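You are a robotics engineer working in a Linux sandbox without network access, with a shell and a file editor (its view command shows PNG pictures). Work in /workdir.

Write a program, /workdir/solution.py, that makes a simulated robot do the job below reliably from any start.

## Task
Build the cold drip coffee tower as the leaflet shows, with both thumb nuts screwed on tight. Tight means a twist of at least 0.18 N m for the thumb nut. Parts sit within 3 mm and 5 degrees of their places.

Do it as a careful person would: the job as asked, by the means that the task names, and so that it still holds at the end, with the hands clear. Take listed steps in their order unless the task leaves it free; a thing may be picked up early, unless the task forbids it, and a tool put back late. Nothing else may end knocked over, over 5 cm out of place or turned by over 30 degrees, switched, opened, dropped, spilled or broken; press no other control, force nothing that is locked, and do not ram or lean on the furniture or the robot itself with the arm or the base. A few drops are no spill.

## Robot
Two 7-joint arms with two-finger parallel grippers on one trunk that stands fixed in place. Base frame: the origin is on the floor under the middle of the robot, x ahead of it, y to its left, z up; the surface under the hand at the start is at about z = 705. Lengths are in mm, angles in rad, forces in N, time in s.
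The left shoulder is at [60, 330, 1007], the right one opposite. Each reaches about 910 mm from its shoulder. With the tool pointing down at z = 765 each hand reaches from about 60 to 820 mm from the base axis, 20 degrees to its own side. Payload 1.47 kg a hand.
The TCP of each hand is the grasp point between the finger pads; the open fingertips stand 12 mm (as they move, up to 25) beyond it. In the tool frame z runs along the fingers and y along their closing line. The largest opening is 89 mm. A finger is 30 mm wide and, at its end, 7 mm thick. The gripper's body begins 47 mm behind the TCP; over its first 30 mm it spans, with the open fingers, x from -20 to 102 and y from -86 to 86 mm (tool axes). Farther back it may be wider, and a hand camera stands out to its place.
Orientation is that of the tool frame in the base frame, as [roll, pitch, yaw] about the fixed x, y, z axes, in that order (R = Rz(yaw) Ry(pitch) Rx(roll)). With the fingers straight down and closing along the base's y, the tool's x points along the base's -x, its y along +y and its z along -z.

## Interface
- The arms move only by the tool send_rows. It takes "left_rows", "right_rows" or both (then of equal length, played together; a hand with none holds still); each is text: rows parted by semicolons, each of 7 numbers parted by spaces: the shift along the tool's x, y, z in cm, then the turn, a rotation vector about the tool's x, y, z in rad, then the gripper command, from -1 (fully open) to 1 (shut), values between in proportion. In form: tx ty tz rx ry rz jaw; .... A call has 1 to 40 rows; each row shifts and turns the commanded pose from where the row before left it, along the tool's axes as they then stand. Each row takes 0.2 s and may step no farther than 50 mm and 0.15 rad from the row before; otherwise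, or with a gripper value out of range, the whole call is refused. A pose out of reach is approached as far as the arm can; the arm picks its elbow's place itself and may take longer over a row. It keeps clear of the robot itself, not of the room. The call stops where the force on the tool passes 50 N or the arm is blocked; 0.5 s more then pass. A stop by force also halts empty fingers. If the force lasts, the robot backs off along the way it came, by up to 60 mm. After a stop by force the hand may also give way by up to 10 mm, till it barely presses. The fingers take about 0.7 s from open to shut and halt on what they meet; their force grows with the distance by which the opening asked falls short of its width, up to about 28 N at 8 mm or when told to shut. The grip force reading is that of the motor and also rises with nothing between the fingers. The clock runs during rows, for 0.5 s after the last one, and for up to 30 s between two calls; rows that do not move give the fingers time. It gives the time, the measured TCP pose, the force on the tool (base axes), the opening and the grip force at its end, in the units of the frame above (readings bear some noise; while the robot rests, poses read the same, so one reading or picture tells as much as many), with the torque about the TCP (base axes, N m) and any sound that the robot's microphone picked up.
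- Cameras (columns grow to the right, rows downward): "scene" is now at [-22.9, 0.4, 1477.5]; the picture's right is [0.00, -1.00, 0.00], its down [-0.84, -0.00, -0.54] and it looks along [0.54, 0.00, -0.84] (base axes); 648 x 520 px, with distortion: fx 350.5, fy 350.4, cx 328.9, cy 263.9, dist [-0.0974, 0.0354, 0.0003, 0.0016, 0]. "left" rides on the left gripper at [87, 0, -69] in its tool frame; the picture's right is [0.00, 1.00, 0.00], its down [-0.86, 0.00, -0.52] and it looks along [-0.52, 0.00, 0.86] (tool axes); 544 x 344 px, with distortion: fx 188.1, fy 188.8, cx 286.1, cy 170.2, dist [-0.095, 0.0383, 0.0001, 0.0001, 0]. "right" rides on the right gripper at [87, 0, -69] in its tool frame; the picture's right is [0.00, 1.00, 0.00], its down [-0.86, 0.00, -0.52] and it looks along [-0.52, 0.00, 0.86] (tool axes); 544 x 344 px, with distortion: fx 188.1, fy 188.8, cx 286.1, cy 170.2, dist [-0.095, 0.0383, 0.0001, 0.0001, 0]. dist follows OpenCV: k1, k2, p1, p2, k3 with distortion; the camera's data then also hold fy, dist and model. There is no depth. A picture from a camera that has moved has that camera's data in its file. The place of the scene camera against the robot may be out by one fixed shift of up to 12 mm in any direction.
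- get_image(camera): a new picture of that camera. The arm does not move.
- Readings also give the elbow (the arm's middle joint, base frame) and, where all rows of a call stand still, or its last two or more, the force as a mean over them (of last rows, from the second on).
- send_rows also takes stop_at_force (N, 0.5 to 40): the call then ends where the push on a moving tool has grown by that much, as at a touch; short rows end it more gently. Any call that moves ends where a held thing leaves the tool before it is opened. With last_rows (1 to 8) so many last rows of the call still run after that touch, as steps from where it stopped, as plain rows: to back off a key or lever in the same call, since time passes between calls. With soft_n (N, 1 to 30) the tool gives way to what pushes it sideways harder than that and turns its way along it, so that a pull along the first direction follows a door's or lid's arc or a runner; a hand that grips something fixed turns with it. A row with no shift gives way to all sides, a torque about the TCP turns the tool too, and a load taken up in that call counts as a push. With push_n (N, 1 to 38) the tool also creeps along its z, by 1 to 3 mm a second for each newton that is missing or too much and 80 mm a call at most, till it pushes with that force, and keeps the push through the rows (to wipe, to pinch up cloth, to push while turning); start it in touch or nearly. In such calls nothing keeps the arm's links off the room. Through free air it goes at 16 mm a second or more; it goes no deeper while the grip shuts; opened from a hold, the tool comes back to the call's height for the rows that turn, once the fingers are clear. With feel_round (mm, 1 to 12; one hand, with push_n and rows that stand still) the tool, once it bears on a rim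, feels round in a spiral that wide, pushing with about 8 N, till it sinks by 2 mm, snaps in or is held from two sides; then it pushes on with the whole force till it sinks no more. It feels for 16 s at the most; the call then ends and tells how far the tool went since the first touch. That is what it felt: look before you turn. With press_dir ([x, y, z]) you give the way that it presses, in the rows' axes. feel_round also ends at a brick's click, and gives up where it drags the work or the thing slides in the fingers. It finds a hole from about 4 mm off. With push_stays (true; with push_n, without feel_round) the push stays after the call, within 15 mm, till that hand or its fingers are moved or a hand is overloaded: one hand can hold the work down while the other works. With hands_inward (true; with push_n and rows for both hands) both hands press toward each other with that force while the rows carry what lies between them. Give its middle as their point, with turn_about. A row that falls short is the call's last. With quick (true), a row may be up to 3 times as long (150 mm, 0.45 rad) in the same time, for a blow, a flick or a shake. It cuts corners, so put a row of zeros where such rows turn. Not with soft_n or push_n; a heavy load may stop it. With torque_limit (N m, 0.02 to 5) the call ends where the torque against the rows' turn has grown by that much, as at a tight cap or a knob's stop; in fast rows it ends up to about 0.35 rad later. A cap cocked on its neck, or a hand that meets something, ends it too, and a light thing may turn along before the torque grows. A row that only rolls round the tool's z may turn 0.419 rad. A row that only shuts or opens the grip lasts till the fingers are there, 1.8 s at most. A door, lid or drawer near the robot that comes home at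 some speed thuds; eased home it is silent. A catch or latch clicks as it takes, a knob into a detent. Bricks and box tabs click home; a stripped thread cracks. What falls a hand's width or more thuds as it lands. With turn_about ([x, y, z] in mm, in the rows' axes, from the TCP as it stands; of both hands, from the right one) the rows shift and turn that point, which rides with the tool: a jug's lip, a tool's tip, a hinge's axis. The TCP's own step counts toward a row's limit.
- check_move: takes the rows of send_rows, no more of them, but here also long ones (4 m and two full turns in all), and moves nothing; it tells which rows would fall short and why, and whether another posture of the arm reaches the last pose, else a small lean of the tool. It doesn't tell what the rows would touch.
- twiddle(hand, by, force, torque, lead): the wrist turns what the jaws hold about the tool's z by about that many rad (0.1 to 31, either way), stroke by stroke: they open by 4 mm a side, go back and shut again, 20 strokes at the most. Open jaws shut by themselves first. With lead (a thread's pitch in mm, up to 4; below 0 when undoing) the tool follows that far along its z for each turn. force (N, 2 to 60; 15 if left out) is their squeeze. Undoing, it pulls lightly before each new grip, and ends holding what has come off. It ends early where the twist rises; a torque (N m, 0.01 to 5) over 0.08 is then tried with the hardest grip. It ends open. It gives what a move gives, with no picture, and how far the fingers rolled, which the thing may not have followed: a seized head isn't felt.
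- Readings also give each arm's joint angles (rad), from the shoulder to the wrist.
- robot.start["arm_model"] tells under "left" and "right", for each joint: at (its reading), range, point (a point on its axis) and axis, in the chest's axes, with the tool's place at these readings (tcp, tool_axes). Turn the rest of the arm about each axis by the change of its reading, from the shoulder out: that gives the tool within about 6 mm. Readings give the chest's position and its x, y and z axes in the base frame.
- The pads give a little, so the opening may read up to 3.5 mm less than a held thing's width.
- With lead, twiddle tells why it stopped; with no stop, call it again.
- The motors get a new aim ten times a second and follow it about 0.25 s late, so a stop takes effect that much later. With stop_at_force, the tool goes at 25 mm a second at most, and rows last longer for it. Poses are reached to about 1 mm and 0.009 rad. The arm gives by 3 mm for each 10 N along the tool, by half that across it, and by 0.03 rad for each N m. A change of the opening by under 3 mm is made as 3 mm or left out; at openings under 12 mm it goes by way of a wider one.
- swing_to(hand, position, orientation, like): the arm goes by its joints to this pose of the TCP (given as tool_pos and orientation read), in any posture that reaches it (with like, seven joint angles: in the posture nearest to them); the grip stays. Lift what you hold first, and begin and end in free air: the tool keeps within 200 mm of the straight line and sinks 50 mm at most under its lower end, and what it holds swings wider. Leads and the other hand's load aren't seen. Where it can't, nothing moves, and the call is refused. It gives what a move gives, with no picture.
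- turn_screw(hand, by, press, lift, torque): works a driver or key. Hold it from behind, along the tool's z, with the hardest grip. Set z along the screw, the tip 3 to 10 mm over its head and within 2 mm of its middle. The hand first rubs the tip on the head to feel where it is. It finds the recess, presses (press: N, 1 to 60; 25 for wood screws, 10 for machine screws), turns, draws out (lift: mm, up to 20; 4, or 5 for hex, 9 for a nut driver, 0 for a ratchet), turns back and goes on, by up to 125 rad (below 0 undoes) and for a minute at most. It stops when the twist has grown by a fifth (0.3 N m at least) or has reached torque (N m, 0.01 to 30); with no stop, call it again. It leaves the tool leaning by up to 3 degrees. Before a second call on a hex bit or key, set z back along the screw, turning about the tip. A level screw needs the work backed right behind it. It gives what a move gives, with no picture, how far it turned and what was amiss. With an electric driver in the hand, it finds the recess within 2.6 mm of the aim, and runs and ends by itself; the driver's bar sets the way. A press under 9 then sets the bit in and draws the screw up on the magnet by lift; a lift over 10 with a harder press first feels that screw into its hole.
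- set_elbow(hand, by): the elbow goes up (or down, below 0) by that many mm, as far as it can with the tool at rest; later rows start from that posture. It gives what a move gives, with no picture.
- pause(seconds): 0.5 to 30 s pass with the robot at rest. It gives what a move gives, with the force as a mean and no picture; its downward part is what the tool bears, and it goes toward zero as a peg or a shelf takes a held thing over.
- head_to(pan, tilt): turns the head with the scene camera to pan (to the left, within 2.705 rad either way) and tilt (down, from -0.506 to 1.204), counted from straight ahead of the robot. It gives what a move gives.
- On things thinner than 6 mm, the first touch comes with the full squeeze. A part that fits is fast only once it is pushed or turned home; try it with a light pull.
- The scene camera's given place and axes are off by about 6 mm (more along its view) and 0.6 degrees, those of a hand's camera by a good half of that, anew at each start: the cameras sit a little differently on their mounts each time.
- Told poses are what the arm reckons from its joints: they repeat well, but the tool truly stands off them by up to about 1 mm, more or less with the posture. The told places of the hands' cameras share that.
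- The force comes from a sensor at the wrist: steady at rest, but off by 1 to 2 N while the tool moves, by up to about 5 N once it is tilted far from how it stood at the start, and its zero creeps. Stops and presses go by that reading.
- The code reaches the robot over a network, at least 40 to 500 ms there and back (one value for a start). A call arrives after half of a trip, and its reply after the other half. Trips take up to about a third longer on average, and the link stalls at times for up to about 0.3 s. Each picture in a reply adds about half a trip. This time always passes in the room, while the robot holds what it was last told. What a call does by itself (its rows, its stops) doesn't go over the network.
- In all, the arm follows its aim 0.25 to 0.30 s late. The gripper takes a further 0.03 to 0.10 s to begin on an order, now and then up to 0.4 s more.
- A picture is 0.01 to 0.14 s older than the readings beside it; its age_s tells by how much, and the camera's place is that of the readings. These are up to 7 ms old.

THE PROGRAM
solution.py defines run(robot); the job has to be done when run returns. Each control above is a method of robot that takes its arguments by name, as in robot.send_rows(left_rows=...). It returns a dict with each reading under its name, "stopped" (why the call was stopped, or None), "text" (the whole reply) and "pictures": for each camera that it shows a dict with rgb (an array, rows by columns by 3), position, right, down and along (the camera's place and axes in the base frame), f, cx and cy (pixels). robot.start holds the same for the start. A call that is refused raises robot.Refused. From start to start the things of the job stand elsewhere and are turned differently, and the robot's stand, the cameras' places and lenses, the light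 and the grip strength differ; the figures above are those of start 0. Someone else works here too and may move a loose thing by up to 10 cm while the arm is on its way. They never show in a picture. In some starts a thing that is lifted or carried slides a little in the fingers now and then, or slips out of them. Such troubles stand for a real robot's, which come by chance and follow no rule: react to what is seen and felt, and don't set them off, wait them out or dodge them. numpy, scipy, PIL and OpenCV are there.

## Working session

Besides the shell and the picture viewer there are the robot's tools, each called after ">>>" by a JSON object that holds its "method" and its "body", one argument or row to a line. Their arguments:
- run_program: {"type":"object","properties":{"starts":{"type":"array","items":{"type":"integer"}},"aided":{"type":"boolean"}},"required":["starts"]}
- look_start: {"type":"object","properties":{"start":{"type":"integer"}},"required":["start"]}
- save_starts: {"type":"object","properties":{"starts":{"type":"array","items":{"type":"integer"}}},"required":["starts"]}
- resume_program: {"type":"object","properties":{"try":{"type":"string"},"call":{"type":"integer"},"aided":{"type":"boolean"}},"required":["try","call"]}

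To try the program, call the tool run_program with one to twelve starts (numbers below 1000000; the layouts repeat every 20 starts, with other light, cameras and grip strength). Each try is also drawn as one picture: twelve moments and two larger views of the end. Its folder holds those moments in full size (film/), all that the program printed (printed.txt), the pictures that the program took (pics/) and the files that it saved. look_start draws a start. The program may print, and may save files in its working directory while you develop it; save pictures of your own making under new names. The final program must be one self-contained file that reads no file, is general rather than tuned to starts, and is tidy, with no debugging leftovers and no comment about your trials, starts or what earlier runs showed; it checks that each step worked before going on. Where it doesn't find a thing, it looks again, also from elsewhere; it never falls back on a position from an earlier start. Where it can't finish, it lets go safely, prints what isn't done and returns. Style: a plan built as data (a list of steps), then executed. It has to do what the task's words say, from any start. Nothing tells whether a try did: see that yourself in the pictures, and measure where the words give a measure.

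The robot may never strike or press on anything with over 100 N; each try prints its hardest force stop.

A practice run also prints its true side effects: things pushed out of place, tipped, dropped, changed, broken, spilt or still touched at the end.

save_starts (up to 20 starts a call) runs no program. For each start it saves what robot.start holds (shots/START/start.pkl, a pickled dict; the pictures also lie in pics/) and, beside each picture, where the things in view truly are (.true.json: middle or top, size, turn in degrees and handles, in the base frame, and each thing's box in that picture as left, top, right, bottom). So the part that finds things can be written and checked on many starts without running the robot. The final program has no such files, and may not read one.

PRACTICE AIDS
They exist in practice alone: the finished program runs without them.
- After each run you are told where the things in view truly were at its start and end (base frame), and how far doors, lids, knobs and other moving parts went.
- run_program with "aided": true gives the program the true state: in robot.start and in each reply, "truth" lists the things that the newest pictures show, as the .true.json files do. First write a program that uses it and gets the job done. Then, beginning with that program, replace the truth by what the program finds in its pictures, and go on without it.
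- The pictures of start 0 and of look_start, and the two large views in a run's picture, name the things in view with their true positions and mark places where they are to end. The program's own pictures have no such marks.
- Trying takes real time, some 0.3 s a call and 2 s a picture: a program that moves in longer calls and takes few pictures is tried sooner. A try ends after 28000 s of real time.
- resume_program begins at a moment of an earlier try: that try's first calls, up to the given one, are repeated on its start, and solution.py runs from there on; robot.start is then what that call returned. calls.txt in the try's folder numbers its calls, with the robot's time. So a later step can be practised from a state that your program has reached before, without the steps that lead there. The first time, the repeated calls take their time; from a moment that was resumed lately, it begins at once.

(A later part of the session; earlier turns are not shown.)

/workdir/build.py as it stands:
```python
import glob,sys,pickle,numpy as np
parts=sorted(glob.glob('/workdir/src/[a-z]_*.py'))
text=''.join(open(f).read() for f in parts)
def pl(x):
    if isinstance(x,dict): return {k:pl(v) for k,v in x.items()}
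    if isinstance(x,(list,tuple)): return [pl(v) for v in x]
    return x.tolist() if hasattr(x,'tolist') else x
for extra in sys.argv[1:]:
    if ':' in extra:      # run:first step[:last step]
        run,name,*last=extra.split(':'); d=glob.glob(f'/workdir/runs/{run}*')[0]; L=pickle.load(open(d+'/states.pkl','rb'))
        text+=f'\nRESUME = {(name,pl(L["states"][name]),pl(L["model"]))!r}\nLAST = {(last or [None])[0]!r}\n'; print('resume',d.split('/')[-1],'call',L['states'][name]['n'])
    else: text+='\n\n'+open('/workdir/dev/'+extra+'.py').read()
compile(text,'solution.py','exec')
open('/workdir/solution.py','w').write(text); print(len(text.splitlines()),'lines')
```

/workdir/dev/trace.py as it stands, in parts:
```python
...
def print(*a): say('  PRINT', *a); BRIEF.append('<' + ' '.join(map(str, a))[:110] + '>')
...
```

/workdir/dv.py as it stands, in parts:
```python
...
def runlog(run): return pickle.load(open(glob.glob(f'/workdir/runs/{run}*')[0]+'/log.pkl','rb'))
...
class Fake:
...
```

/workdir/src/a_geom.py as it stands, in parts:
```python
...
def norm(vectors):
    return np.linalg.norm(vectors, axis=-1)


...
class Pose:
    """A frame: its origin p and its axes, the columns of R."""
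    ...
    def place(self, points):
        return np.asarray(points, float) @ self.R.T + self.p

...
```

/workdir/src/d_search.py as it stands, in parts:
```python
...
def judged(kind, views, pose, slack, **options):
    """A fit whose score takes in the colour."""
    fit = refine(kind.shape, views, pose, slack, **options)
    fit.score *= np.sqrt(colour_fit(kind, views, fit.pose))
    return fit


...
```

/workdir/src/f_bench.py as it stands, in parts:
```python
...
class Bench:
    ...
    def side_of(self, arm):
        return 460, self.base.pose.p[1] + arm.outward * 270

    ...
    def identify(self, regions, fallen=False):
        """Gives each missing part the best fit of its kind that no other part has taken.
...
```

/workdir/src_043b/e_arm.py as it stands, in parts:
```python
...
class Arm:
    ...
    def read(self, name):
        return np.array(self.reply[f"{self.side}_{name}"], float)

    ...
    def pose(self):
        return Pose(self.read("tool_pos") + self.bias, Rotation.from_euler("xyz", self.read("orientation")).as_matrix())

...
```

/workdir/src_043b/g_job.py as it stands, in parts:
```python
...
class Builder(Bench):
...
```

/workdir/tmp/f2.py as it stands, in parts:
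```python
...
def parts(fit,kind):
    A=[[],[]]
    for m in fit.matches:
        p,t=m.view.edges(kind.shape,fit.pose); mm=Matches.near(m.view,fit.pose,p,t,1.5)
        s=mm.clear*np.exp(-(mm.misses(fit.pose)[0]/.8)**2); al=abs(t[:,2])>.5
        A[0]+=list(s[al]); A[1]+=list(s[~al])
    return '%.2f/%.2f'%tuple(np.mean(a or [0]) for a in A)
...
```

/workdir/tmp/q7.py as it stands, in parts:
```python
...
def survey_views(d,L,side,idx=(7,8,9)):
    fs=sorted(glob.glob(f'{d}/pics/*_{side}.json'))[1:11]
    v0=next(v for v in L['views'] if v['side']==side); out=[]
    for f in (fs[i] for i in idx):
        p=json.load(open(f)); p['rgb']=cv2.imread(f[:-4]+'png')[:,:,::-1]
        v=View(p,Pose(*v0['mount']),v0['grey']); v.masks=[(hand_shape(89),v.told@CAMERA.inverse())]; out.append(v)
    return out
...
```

```bash
cd /workdir && cat tmp/q7.py | head -60; cat tmp/f1b.py; sleep 420; cat tmp/f_after.txt | cut -c1-200; echo; cat tmp/f_before3.txt | cut -c1-200
```

```text
exec(open('/workdir/dv.py').read())
import os,re
def survey_views(d,L,side,idx=(7,8,9)):
    fs=sorted(glob.glob(f'{d}/pics/*_{side}.json'))[1:11]
    v0=next(v for v in L['views'] if v['side']==side); out=[]
    for f in (fs[i] for i in idx):
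        p=json.load(open(f)); p['rgb']=cv2.imread(f[:-4]+'png')[:,:,::-1]
        v=View(p,Pose(*v0['mount']),v0['grey']); v.masks=[(hand_shape(89),v.told@CAMERA.inverse())]; out.append(v)
    return out
if __name__=='__main__':
  for d in sorted(glob.glob('runs/04[123]*')):
    run=os.path.basename(d); L=runlog(run); V=survey_views(d,L,'left')
    st=L['states']['drip jug']['parts']; P=Pose(*st['valve needle'][:2])
    f0=judged(NEEDLE,V,P,slack_of(.02),spans=(2,1.5,1.5))
    f1=polished(NEEDLE,V,f0,slack_of(.02))
    top=P.place([0,0,132]); f2=max([judged(NEEDLE,V,upright(top-[0,0,132],0).about(top,np.array([a,b,0])),slack_of(.02),spans=(3,2,1.5,1.5)) for a in (-.03,0,.03) for b in (-.03,0,.03)],key=lambda f:f.score)
    print(run[-3:],' | '.join(f'{f.score:.2f} {np.round(f.pose.p,0)} {np.round(f.pose.R[:2,2]/DEG,1)}' for f in (f0,f1,f2)))
    if run.endswith('238'):
        cv2.imwrite('tmp/o.png',np.vstack([np.hstack([cv2.resize(draw(v,[(NEEDLE.shape,f.pose)],8,14),(500,500)) for v in V]) for f in (f0,f2)]))
exec(open('/workdir/dv.py').read())
import re
def cases(run):
    L=runlog(run); lines=open(glob.glob(f'runs/{run}*')[0]+'/trace.txt').read().splitlines(); out=[]
    for i,l in enumerate(lines):
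        if l.startswith('  find_again') and '[' in l:
            name=l[13:l.index(' [')]; near=np.array([float(x) for x in l[l.index('[')+1:-1].split()])
            ns=[int(x.split()[0]) for x in lines[i:i+40] if x.endswith(' look')][:3]
            if len(ns)==3: out.append((L,name,near,ns))
    return out
def setup(L,name,ns):
    V=[logview(L,n) for n in ns]; b=Builder(Fake(L))
    for k,p in V[0].parts.items(): b.parts[k].pose=p
    return b,V
def tru(V,name,pose):
    k=NAMES[name]; mid=pose.place([0,0,k.shape.height/2])
    T=[(norm(np.array(t['centre'])-mid),t['tilt']) for v in V for t in v.d['truth'] or [] if KIND.get(t['name']) is k]
    return '%.0f/%d'%min(T) if T else '-'
if __name__=='__main__':
  for run in sys.argv[1:]:
    for L,name,near,ns in cases(run):
        b,V=setup(L,name,ns); t0=time.time()
        if hasattr(V[0],"explain"): [v.explain(q.kind.shape,q.pose) for v in V for q in b.known()]
        F=b.search(b.parts[name],V,near,200,4,True)
        print(f'{name:18s}{time.time()-t0:3.0f}s',' | '.join(f'{f.score:.2f} n{f.count} t{f.pose.tilt/DEG:.0f} d{norm((f.pose.place(NAMES[name].shape.middle)-near)[:2]):.0f} e{tru(V,name,f.pose)}' for f in F[:4]))
grounds cup        32s 0.49 n761 t0 d81 e- | 0.27 n662 t124 d86 e- | 0.24 n704 t128 d80 e- | 0.22 n662 t101 d96 e-
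sieve disc         14s 0.44 n364 t139 d94 e- | 0.24 n237 t2 d234 e- | 0.22 n210 t147 d225 e- | 0.08 n122 t144 d221 e-
sieve disc         10s 0.30 n367 t15 d95 e- | 0.23 n529 t140 d47 e- | 0.22 n509 t144 d96 e- | 0.19 n538 t138 d96 e-
sieve disc         15s 0.33 n390 t0 d98 e- | 0.31 n584 t7 d142 e- | 0.21 n366 t131 d149 e- | 0.20 n568 t135 d93 e-
sieve disc         14s 0.26 n577 t0 d110 e- | 0.25 n530 t141 d15 e- | 0.23 n364 t142 d116 e- | 0.22 n541 t141 d66 e-
flask shelf        16s 0.75 n1207 t1 d3 e- | 0.75 n1206 t1 d3 e- | 0.74 n1207 t1 d3 e- | 0.74 n1209 t1 d3 e-
second thumb nut    6s 0.50 n315 t114 d97 e- | 0.42 n353 t0 d94 e- | 0.18 n318 t85 d82 e- | 0.16 n332 t105 d116 e-
valve needle       14s 0.47 n435 t2 d1 e- | 0.19 n442 t117 d208 e- | 0.19 n468 t116 d143 e- | 0.17 n513 t114 d133 e-
valve needle       11s 0.47 n426 t3 d7 e- | 0.23 n558 t93 d108 e- | 0.20 n558 t90 d113 e- | 0.19 n509 t115 d137 e-
first thumb nut     4s 0.44 n320 t99 d84 e- | 0.41 n325 t97 d84 e- | 0.39 n350 t0 d83 e- | 0.12 n335 t92 d68 e-
first thumb nut     5s 0.43 n350 t0 d1 e- | 0.40 n325 t102 d1 e- | 0.39 n329 t91 d1 e- | 0.11 n332 t85 d18 e-
second thumb nut    9s 0.42 n350 t0 d1 e- | 0.39 n323 t106 d1 e- | 0.39 n325 t100 d1 e- | 0.38 n327 t100 d2 e-
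sieve disc         11s 0.56 n554 t0 d3 e- | 0.52 n349 t167 d3 e- | 0.21 n532 t137 d14 e- | 0.20 n652 t104 d10 e-
valve needle       15s 0.50 n556 t110 d79 e5/105 | 0.50 n556 t109 d78 e4/105 | 0.50 n556 t110 d79 e4/105 | 0.36 n549 t91 d83 e12/105
valve needle       15s 0.29 n550 t85 d6 e2/88 | 0.20 n532 t88 d173 e177/88 | 0.17 n555 t107 d177 e183/88 | 0.15 n557 t90 d171 e166/88
valve needle       20s 0.21 n556 t119 d181 e195/88 | 0.18 n557 t118 d200 e213/88 | 0.18 n555 t111 d180 e172/88 | 0.15 n557 t92 d184 e194/88
valve needle       21s 0.30 n559 t117 d10 e28/88 | 0.16 n559 t90 d168 e176/88 | 0.15 n408 t1 d64 e84/88 | 0.15 n557 t91 d198 e189/88
valve needle       18s 0.50 n557 t95 d79 e3/88 | 0.48 n557 t90 d78 e2/88 | 0.38 n558 t88 d63 e19/88 | 0.25 n554 t119 d52 e37/88
first thumb nut    11s 0.46 n348 t0 d24 e1/180 | 0.41 n315 t112 d25 e2/180 | 0.37 n317 t108 d25 e1/180 | 0.34 n330 t76 d25 e2/180
first thumb nut     8s 0.47 n327 t92 d5 e5/90 | 0.43 n329 t91 d4 e5/90 | 0.36 n351 t12 d5 e9/90 | 0.13 n333 t85 d78 e80/90
second thumb nut    9s 0.41 n350 t0 d6 e82/90 | 0.34 n323 t98 d5 e80/90 | 0.33 n323 t101 d6 e82/90 | 0.33 n323 t106 d6 e83/90
valve needle       18s 0.48 n556 t116 d49 e5/112 | 0.47 n554 t115 d48 e5/112 | 0.32 n556 t87 d45 e22/112 | 0.26 n555 t114 d67 e24/112
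first thumb nut     7s 0.48 n349 t0 d25 e2/180 | 0.40 n321 t109 d25 e2/180 | 0.38 n322 t111 d25 e4/180 | 0.17 n328 t79 d79 e72/180
second thumb nut   10s 0.45 n345 t11 d6 e3/0 | 0.34 n319 t100 d6 e4/0 | 0.34 n327 t93 d6 e5/0 | 0.17 n332 t80 d138 e138/0
valve needle       19s 0.47 n555 t112 d71 e6/106 | 0.47 n555 t111 d71 e5/106 | 0.43 n555 t97 d67 e9/106 | 0.35 n558 t87 d78 e17/106
valve needle       18s 0.42 n559 t107 d1 e6/106 | 0.37 n561 t91 d15 e18/106 | 0.37 n570 t86 d1 e19/106 | 0.26 n549 t84 d10 e22/106
valve needle       18s 0.45 n556 t109 d1 e5/106 | 0.41 n562 t87 d1 e20/106 | 0.39 n555 t103 d7 e9/106 | 0.29 n556 t112 d16 e21/106
valve needle       19s 0.48 n556 t108 d0 e6/106 | 0.38 n564 t86 d1 e17/106 | 0.29 n556 t109 d13 e17/106 | 0.29 n556 t111 d18 e16/106
valve needle       20s 0.41 n556 t107 d3 e4/106 | 0.39 n563 t88 d1 e18/106 | 0.32 n562 t87 d18 e27/106 | 0.32 n556 t109 d14 e18/106
valve needle       22s 0.46 n556 t108 d0 e5/106 | 0.45 n556 t103 d1 e4/106 | 0.33 n547 t87 d15 e17/106 | 0.31 n563 t91 d13 e18/106
valve needle       22s 0.37 n556 t107 d3 e4/106 | 0.37 n556 t105 d3 e4/106 | 0.37 n570 t85 d1 e17/106 | 0.35 n556 t110 d13 e17/106

valve needle       20s 0.49 n744 t107 d76 e5/105 | 0.49 n746 t109 d78 e4/105 | 0.36 n700 t76 d76 e3/105 | 0.20 n720 t108 d68 e12/105
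valve needle       19s 0.21 n738 t93 d142 e142/88 | 0.20 n745 t117 d199 e199/88 | 0.19 n735 t92 d136 e135/88 | 0.17 n746 t116 d24 e38/88
valve needle       16s 0.20 n747 t116 d195 e208/88 | 0.18 n703 t92 d183 e197/88 | 0.17 n750 t114 d184 e196/88 | 0.16 n745 t117 d194 e185/88
valve needle       20s 0.26 n742 t112 d12 e19/88 | 0.21 n698 t89 d201 e197/88 | 0.20 n570 t1 d64 e84/88 | 0.18 n747 t117 d189 e185/88
valve needle       16s 0.44 n736 t90 d78 e2/88 | 0.32 n747 t112 d75 e23/88 | 0.31 n734 t88 d63 e19/88 | 0.30 n733 t89 d96 e16/88
first thumb nut    10s 0.46 n348 t0 d24 e1/180 | 0.41 n315 t112 d25 e2/180 | 0.37 n317 t108 d25 e1/180 | 0.34 n330 t76 d25 e2/180
first thumb nut     8s 0.47 n327 t92 d5 e5/90 | 0.43 n329 t91 d4 e5/90 | 0.36 n351 t12 d5 e9/90 | 0.13 n333 t85 d78 e80/90
second thumb nut    8s 0.41 n350 t0 d6 e82/90 | 0.34 n323 t98 d5 e80/90 | 0.33 n323 t101 d6 e82/90 | 0.33 n323 t106 d6 e83/90
valve needle       18s 0.47 n742 t112 d46 e4/112 | 0.47 n742 t112 d48 e3/112 | 0.15 n631 t116 d112 e152/112 | 0.15 n501 t114 d206 e173/112
first thumb nut     7s 0.48 n349 t0 d25 e2/180 | 0.40 n321 t109 d25 e2/180 | 0.38 n322 t111 d25 e4/180 | 0.12 n330 t89 d16 e16/180
second thumb nut   10s 0.45 n345 t11 d6 e3/0 | 0.34 n319 t100 d6 e4/0 | 0.34 n327 t93 d6 e5/0 | 0.17 n332 t80 d138 e138/0
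valve needle       19s 0.45 n743 t109 d70 e3/106 | 0.45 n745 t110 d70 e4/106 | 0.45 n743 t108 d69 e3/106 | 0.34 n719 t87 d78 e17/106
valve needle       23s 0.42 n741 t106 d1 e5/106 | 0.41 n741 t106 d1 e5/106 | 0.39 n743 t107 d0 e4/106 | 0.35 n737 t85 d1 e19/106
valve needle       18s 0.40 n731 t107 d0 e5/106 | 0.38 n735 t87 d1 e20/106 | 0.31 n734 t92 d2 e24/106 | 0.25 n711 t90 d18 e27/106
valve needle       22s 0.46 n733 t108 d0 e5/106 | 0.41 n741 t106 d1 e4/106 | 0.37 n735 t87 d1 e16/106 | 0.28 n737 t102 d8 e16/106
valve needle       22s 0.44 n740 t107 d0 e6/106 | 0.42 n735 t106 d0 e5/106 | 0.37 n739 t87 d1 e19/106 | 0.36 n741 t106 d3 e4/106
valve needle       22s 0.46 n734 t107 d0 e4/106 | 0.46 n740 t106 d0 e4/106 | 0.35 n739 t85 d1 e16/106 | 0.33 n717 t74 d5 e15/106
valve needle       20s 0.37 n741 t107 d1 e4/106 | 0.36 n737 t104 d2 e4/106 | 0.35 n737 t83 d0 e17/106 | 0.29 n724 t86 d3 e20/106
valve needle       20s 0.44 n732 t106 d1 e5/106 | 0.40 n734 t106 d0 e5/106 | 0.35 n730 t82 d1 e16/106 | 0.32 n730 t88 d1 e23/106
valve needle       20s 0.42 n741 t106 d2 e3/106 | 0.37 n736 t87 d1 e17/106 | 0.31 n723 t85 d3 e19/106 | 0.30 n737 t102 d15 e19/106
grounds cup        31s 0.36 n804 t4 d4 e7/14 | 0.27 n714 t124 d8 e12/14 | 0.23 n724 t106 d12 e10/14 | 0.23 n738 t107 d16 e9/14
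sieve disc         14s 0.61 n561 t0 d13 e1/0 | 0.23 n634 t106 d16 e21/0 | 0.19 n433 t114 d41 e33/0 | 0.07 n206 t104 d126 e137/0
first short post   14s 0.20 n484 t92 d179 e204/109 | 0.18 n461 t89 d195 e245/109 | 0.17 n466 t92 d181 e215/109 | 0.14 n482 t93 d176 e210/109
first short post   13s 0.29 n479 t89 d4 e1/90 | 0.17 n409 t95 d231 e228/90 | 0.16 n417 t81 d200 e196/90 | 0.16 n480 t93 d219 e215/90
first thumb nut     9s 0.31 n346 t7 d39 e2/90 | 0.29 n329 t85 d40 e1/90 | 0.29 n327 t91 d43 e4/90 | 0.16 n325 t94 d62 e90/90
first thumb nut    11s 0.44 n328 t95 d2 e1/90 | 0.44 n330 t89 d1 e1/90 | 0.30 n349 t4 d1 e2/90 | 0.15 n352 t72 d90 e92/90
second thumb nut    9s 0.41 n350 t4 d10 e85/90 | 0.35 n323 t102 d10 e86/90 | 0.33 n324 t104 d9 e86/90 | 0.31 n323 t104 d10 e86/90
valve needle       20s 0.44 n736 t91 d69 e5/88 | 0.44 n736 t90 d69 e4/88 | 0.31 n740 t94 d69 e1/88 | 0.28 n737 t90 d87 e15/88
```

```bash
cd /workdir && pkill -f tmp/f1b.py; cat dv.py | head -70; cat > tmp/q11.py <<'EOF'
exec(open('/workdir/tmp/q7.py').read().split("if __name__")[0])
for d in sorted(sum((glob.glob(f'runs/{a}*') for a in sys.argv[1:]),[])):
    run=os.path.basename(d); L=runlog(run); st=L['states']['drip jug']['parts']
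    b=Builder(Fake(L)); b.base.pose=Pose(*st['tower base'][:2]); t0=time.time()
    sets=[survey_views(d,L,s) for s in ('left','right')]
    b.identify([(V,b.side_of(arm),280) for arm,V in zip(b.arms,sets)])
    bad=[]
    for n,p in b.parts.items():
        if not p.pose: bad.append(n+' missing'); continue
        e=min(norm(p.pose.place(p.kind.shape.middle)-Pose(*st[m][:2]).place(p.kind.shape.middle)) for m in st if b.parts[m].kind is p.kind and st[m])
        if e>2: bad.append(f'{n} {e:.1f}')
    sc=lambda n: judged(b.parts[n].kind,b.parts[n].views,b.parts[n].pose,b.parts[n].slack).score if b.parts[n].pose else 0
    print(run,f'{time.time()-t0:.0f}s sieve {sc("sieve disc"):.2f} needle {sc("valve needle"):.2f}',bad,flush=True)
EOF
(timeout 550 python3 tmp/q11.py 043 > tmp/s1.txt 2>&1 &) ; timeout 550 python3 tmp/q11.py 042 > tmp/s2.txt 2>&1; cat tmp/s1.txt tmp/s2.txt
```

```text
import glob,pickle,json,sys,time
import lib
from lib import stack,ortho,dirs
for f in sorted(glob.glob('/workdir/'+__import__('os').environ.get('SRC','src')+'/[a-z]_*.py')): exec(compile(open(f).read(),f,'exec'))
np.set_printoptions(precision=2,suppress=True,linewidth=200)
def draw(view,items,scale=2,crop=None,others=()):
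    """items: (shape,pose)"""
    im=cv2.resize(np.clip(view.image,0,255).astype(np.uint8)[:,:,::-1],None,fx=scale,fy=scale,interpolation=cv2.INTER_CUBIC)
    allp=[]
    for shape,pose in items:
        p,t=view.edges(shape,pose)
        if not len(p): continue
        uv=(view.project(pose.place(p))+0.5)*scale-0.5; allp.append(uv)
        for q in uv: cv2.circle(im,tuple(np.round(q).astype(int)),1 if scale>3 else 0,(255,0,255),-1)
    if crop is not None and allp:
        uv=np.vstack(allp); a=np.maximum(uv.min(0)-crop*scale,0).astype(int); b=(uv.max(0)+crop*scale).astype(int); im=im[a[1]:b[1],a[0]:b[0]]
    return im
def ps(P): return f'{np.round(P.p,2)} yaw {P.yaw/DEG:.2f} tilt {np.round(P.R[:2,2]/DEG,2)}'
MOUNT0={'right':Pose([-3.43,2.68,-4.1],turn(np.array([-.16,-.1,.4])*DEG)),'left':Pose([-1.38,2.2,-.39],turn(np.array([-.57,.16,-.1])*DEG))}
def calpic(p,mount):
    c=View(p,mount).camera; q=dict(p); q.update(position=c.p,right=c.R[:,0],down=c.R[:,1],along=c.R[:,2]); return q
SH={'tower base':BASE,'long post':LONG_POST,'short post':SHORT_POST,'drip jug':JUG,'jug funnel':FUNNEL,'cup shelf':CUP_SHELF,'grounds cup':CUP,'sieve disc':SIEVE,'cup lid':CUP_LID,'flask shelf':FLASK_SHELF,'water flask':FLASK,'valve needle':NEEDLE,'flask lid':FLASK_LID,'thumb nut':NUT}
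KIND=dict(SH); SH={k:v.shape for k,v in KIND.items()}
def truepose(t): return upright(np.array(t['centre'])-[0,0,t['size'][2]/2],t['yaw']*DEG)
def toolpose(r,h): return Pose(r[h+'_tool_pos'],Rotation.from_euler('xyz',r[h+'_orientation']).as_matrix())
def runlog(run): return pickle.load(open(glob.glob(f'/workdir/runs/{run}*')[0]+'/log.pkl','rb'))
NAMES={s.name:s.kind for s in PLAN}; NAMES['tower base']=BASE
def logview(L,n):
    d=next(v for v in L['views'] if v['n']==n); v=View(d['pic'],Pose(*d['mount']),d['grey']); v.tool=Pose(*d['tool']); v.d=d
    v.parts={k:Pose(*p) for k,p in d['parts'].items()}
    v.masks=[(hand_shape(round(d['gap'])),v.tool)]+[(NAMES[k].shape,p) for k,p in v.parts.items()]
    return v
class Fake:
    def __init__(s,L): s.start=L['model']
def rebuilt(run,name):
    L=runlog(run); b=Builder(Fake(L)); st=L['states'][name]
    for k,(p,R,placed) in st['parts'].items(): b.parts[k].pose,b.parts[k].placed=Pose(p,R),placed
    return b,next(s for s in PLAN if s.name==name)
043_start225 69s sieve 0.59 needle 0.49 []
043_start230 72s sieve 0.54 needle 0.51 []
043_start231 65s sieve 0.54 needle 0.42 []
043_start232 77s sieve 0.57 needle 0.54 []
043_start233 79s sieve 0.56 needle 0.51 []
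043_start234 87s sieve 0.56 needle 0.46 []
043_start235 64s sieve 0.51 needle 0.50 []
042_start212 67s sieve 0.57 needle 0.52 []
042_start213 77s sieve 0.55 needle 0.53 []
042_start214 67s sieve 0.57 needle 0.47 []
042_start215 73s sieve 0.51 needle 0.43 []
042_start216 71s sieve 0.54 needle 0.44 []
042_start217 75s sieve 0.57 needle 0.43 ['valve needle 2.9']
042_start218 64s sieve 0.56 needle 0.46 []
```

```bash
cd /workdir && rm -rf src_044 && cp -r src src_044 && python3 build.py trace && awk 'length>120' src/*.py; python3 -c "import ast;ast.parse(open('solution.py').read())"
```

```text
1648 lines
```

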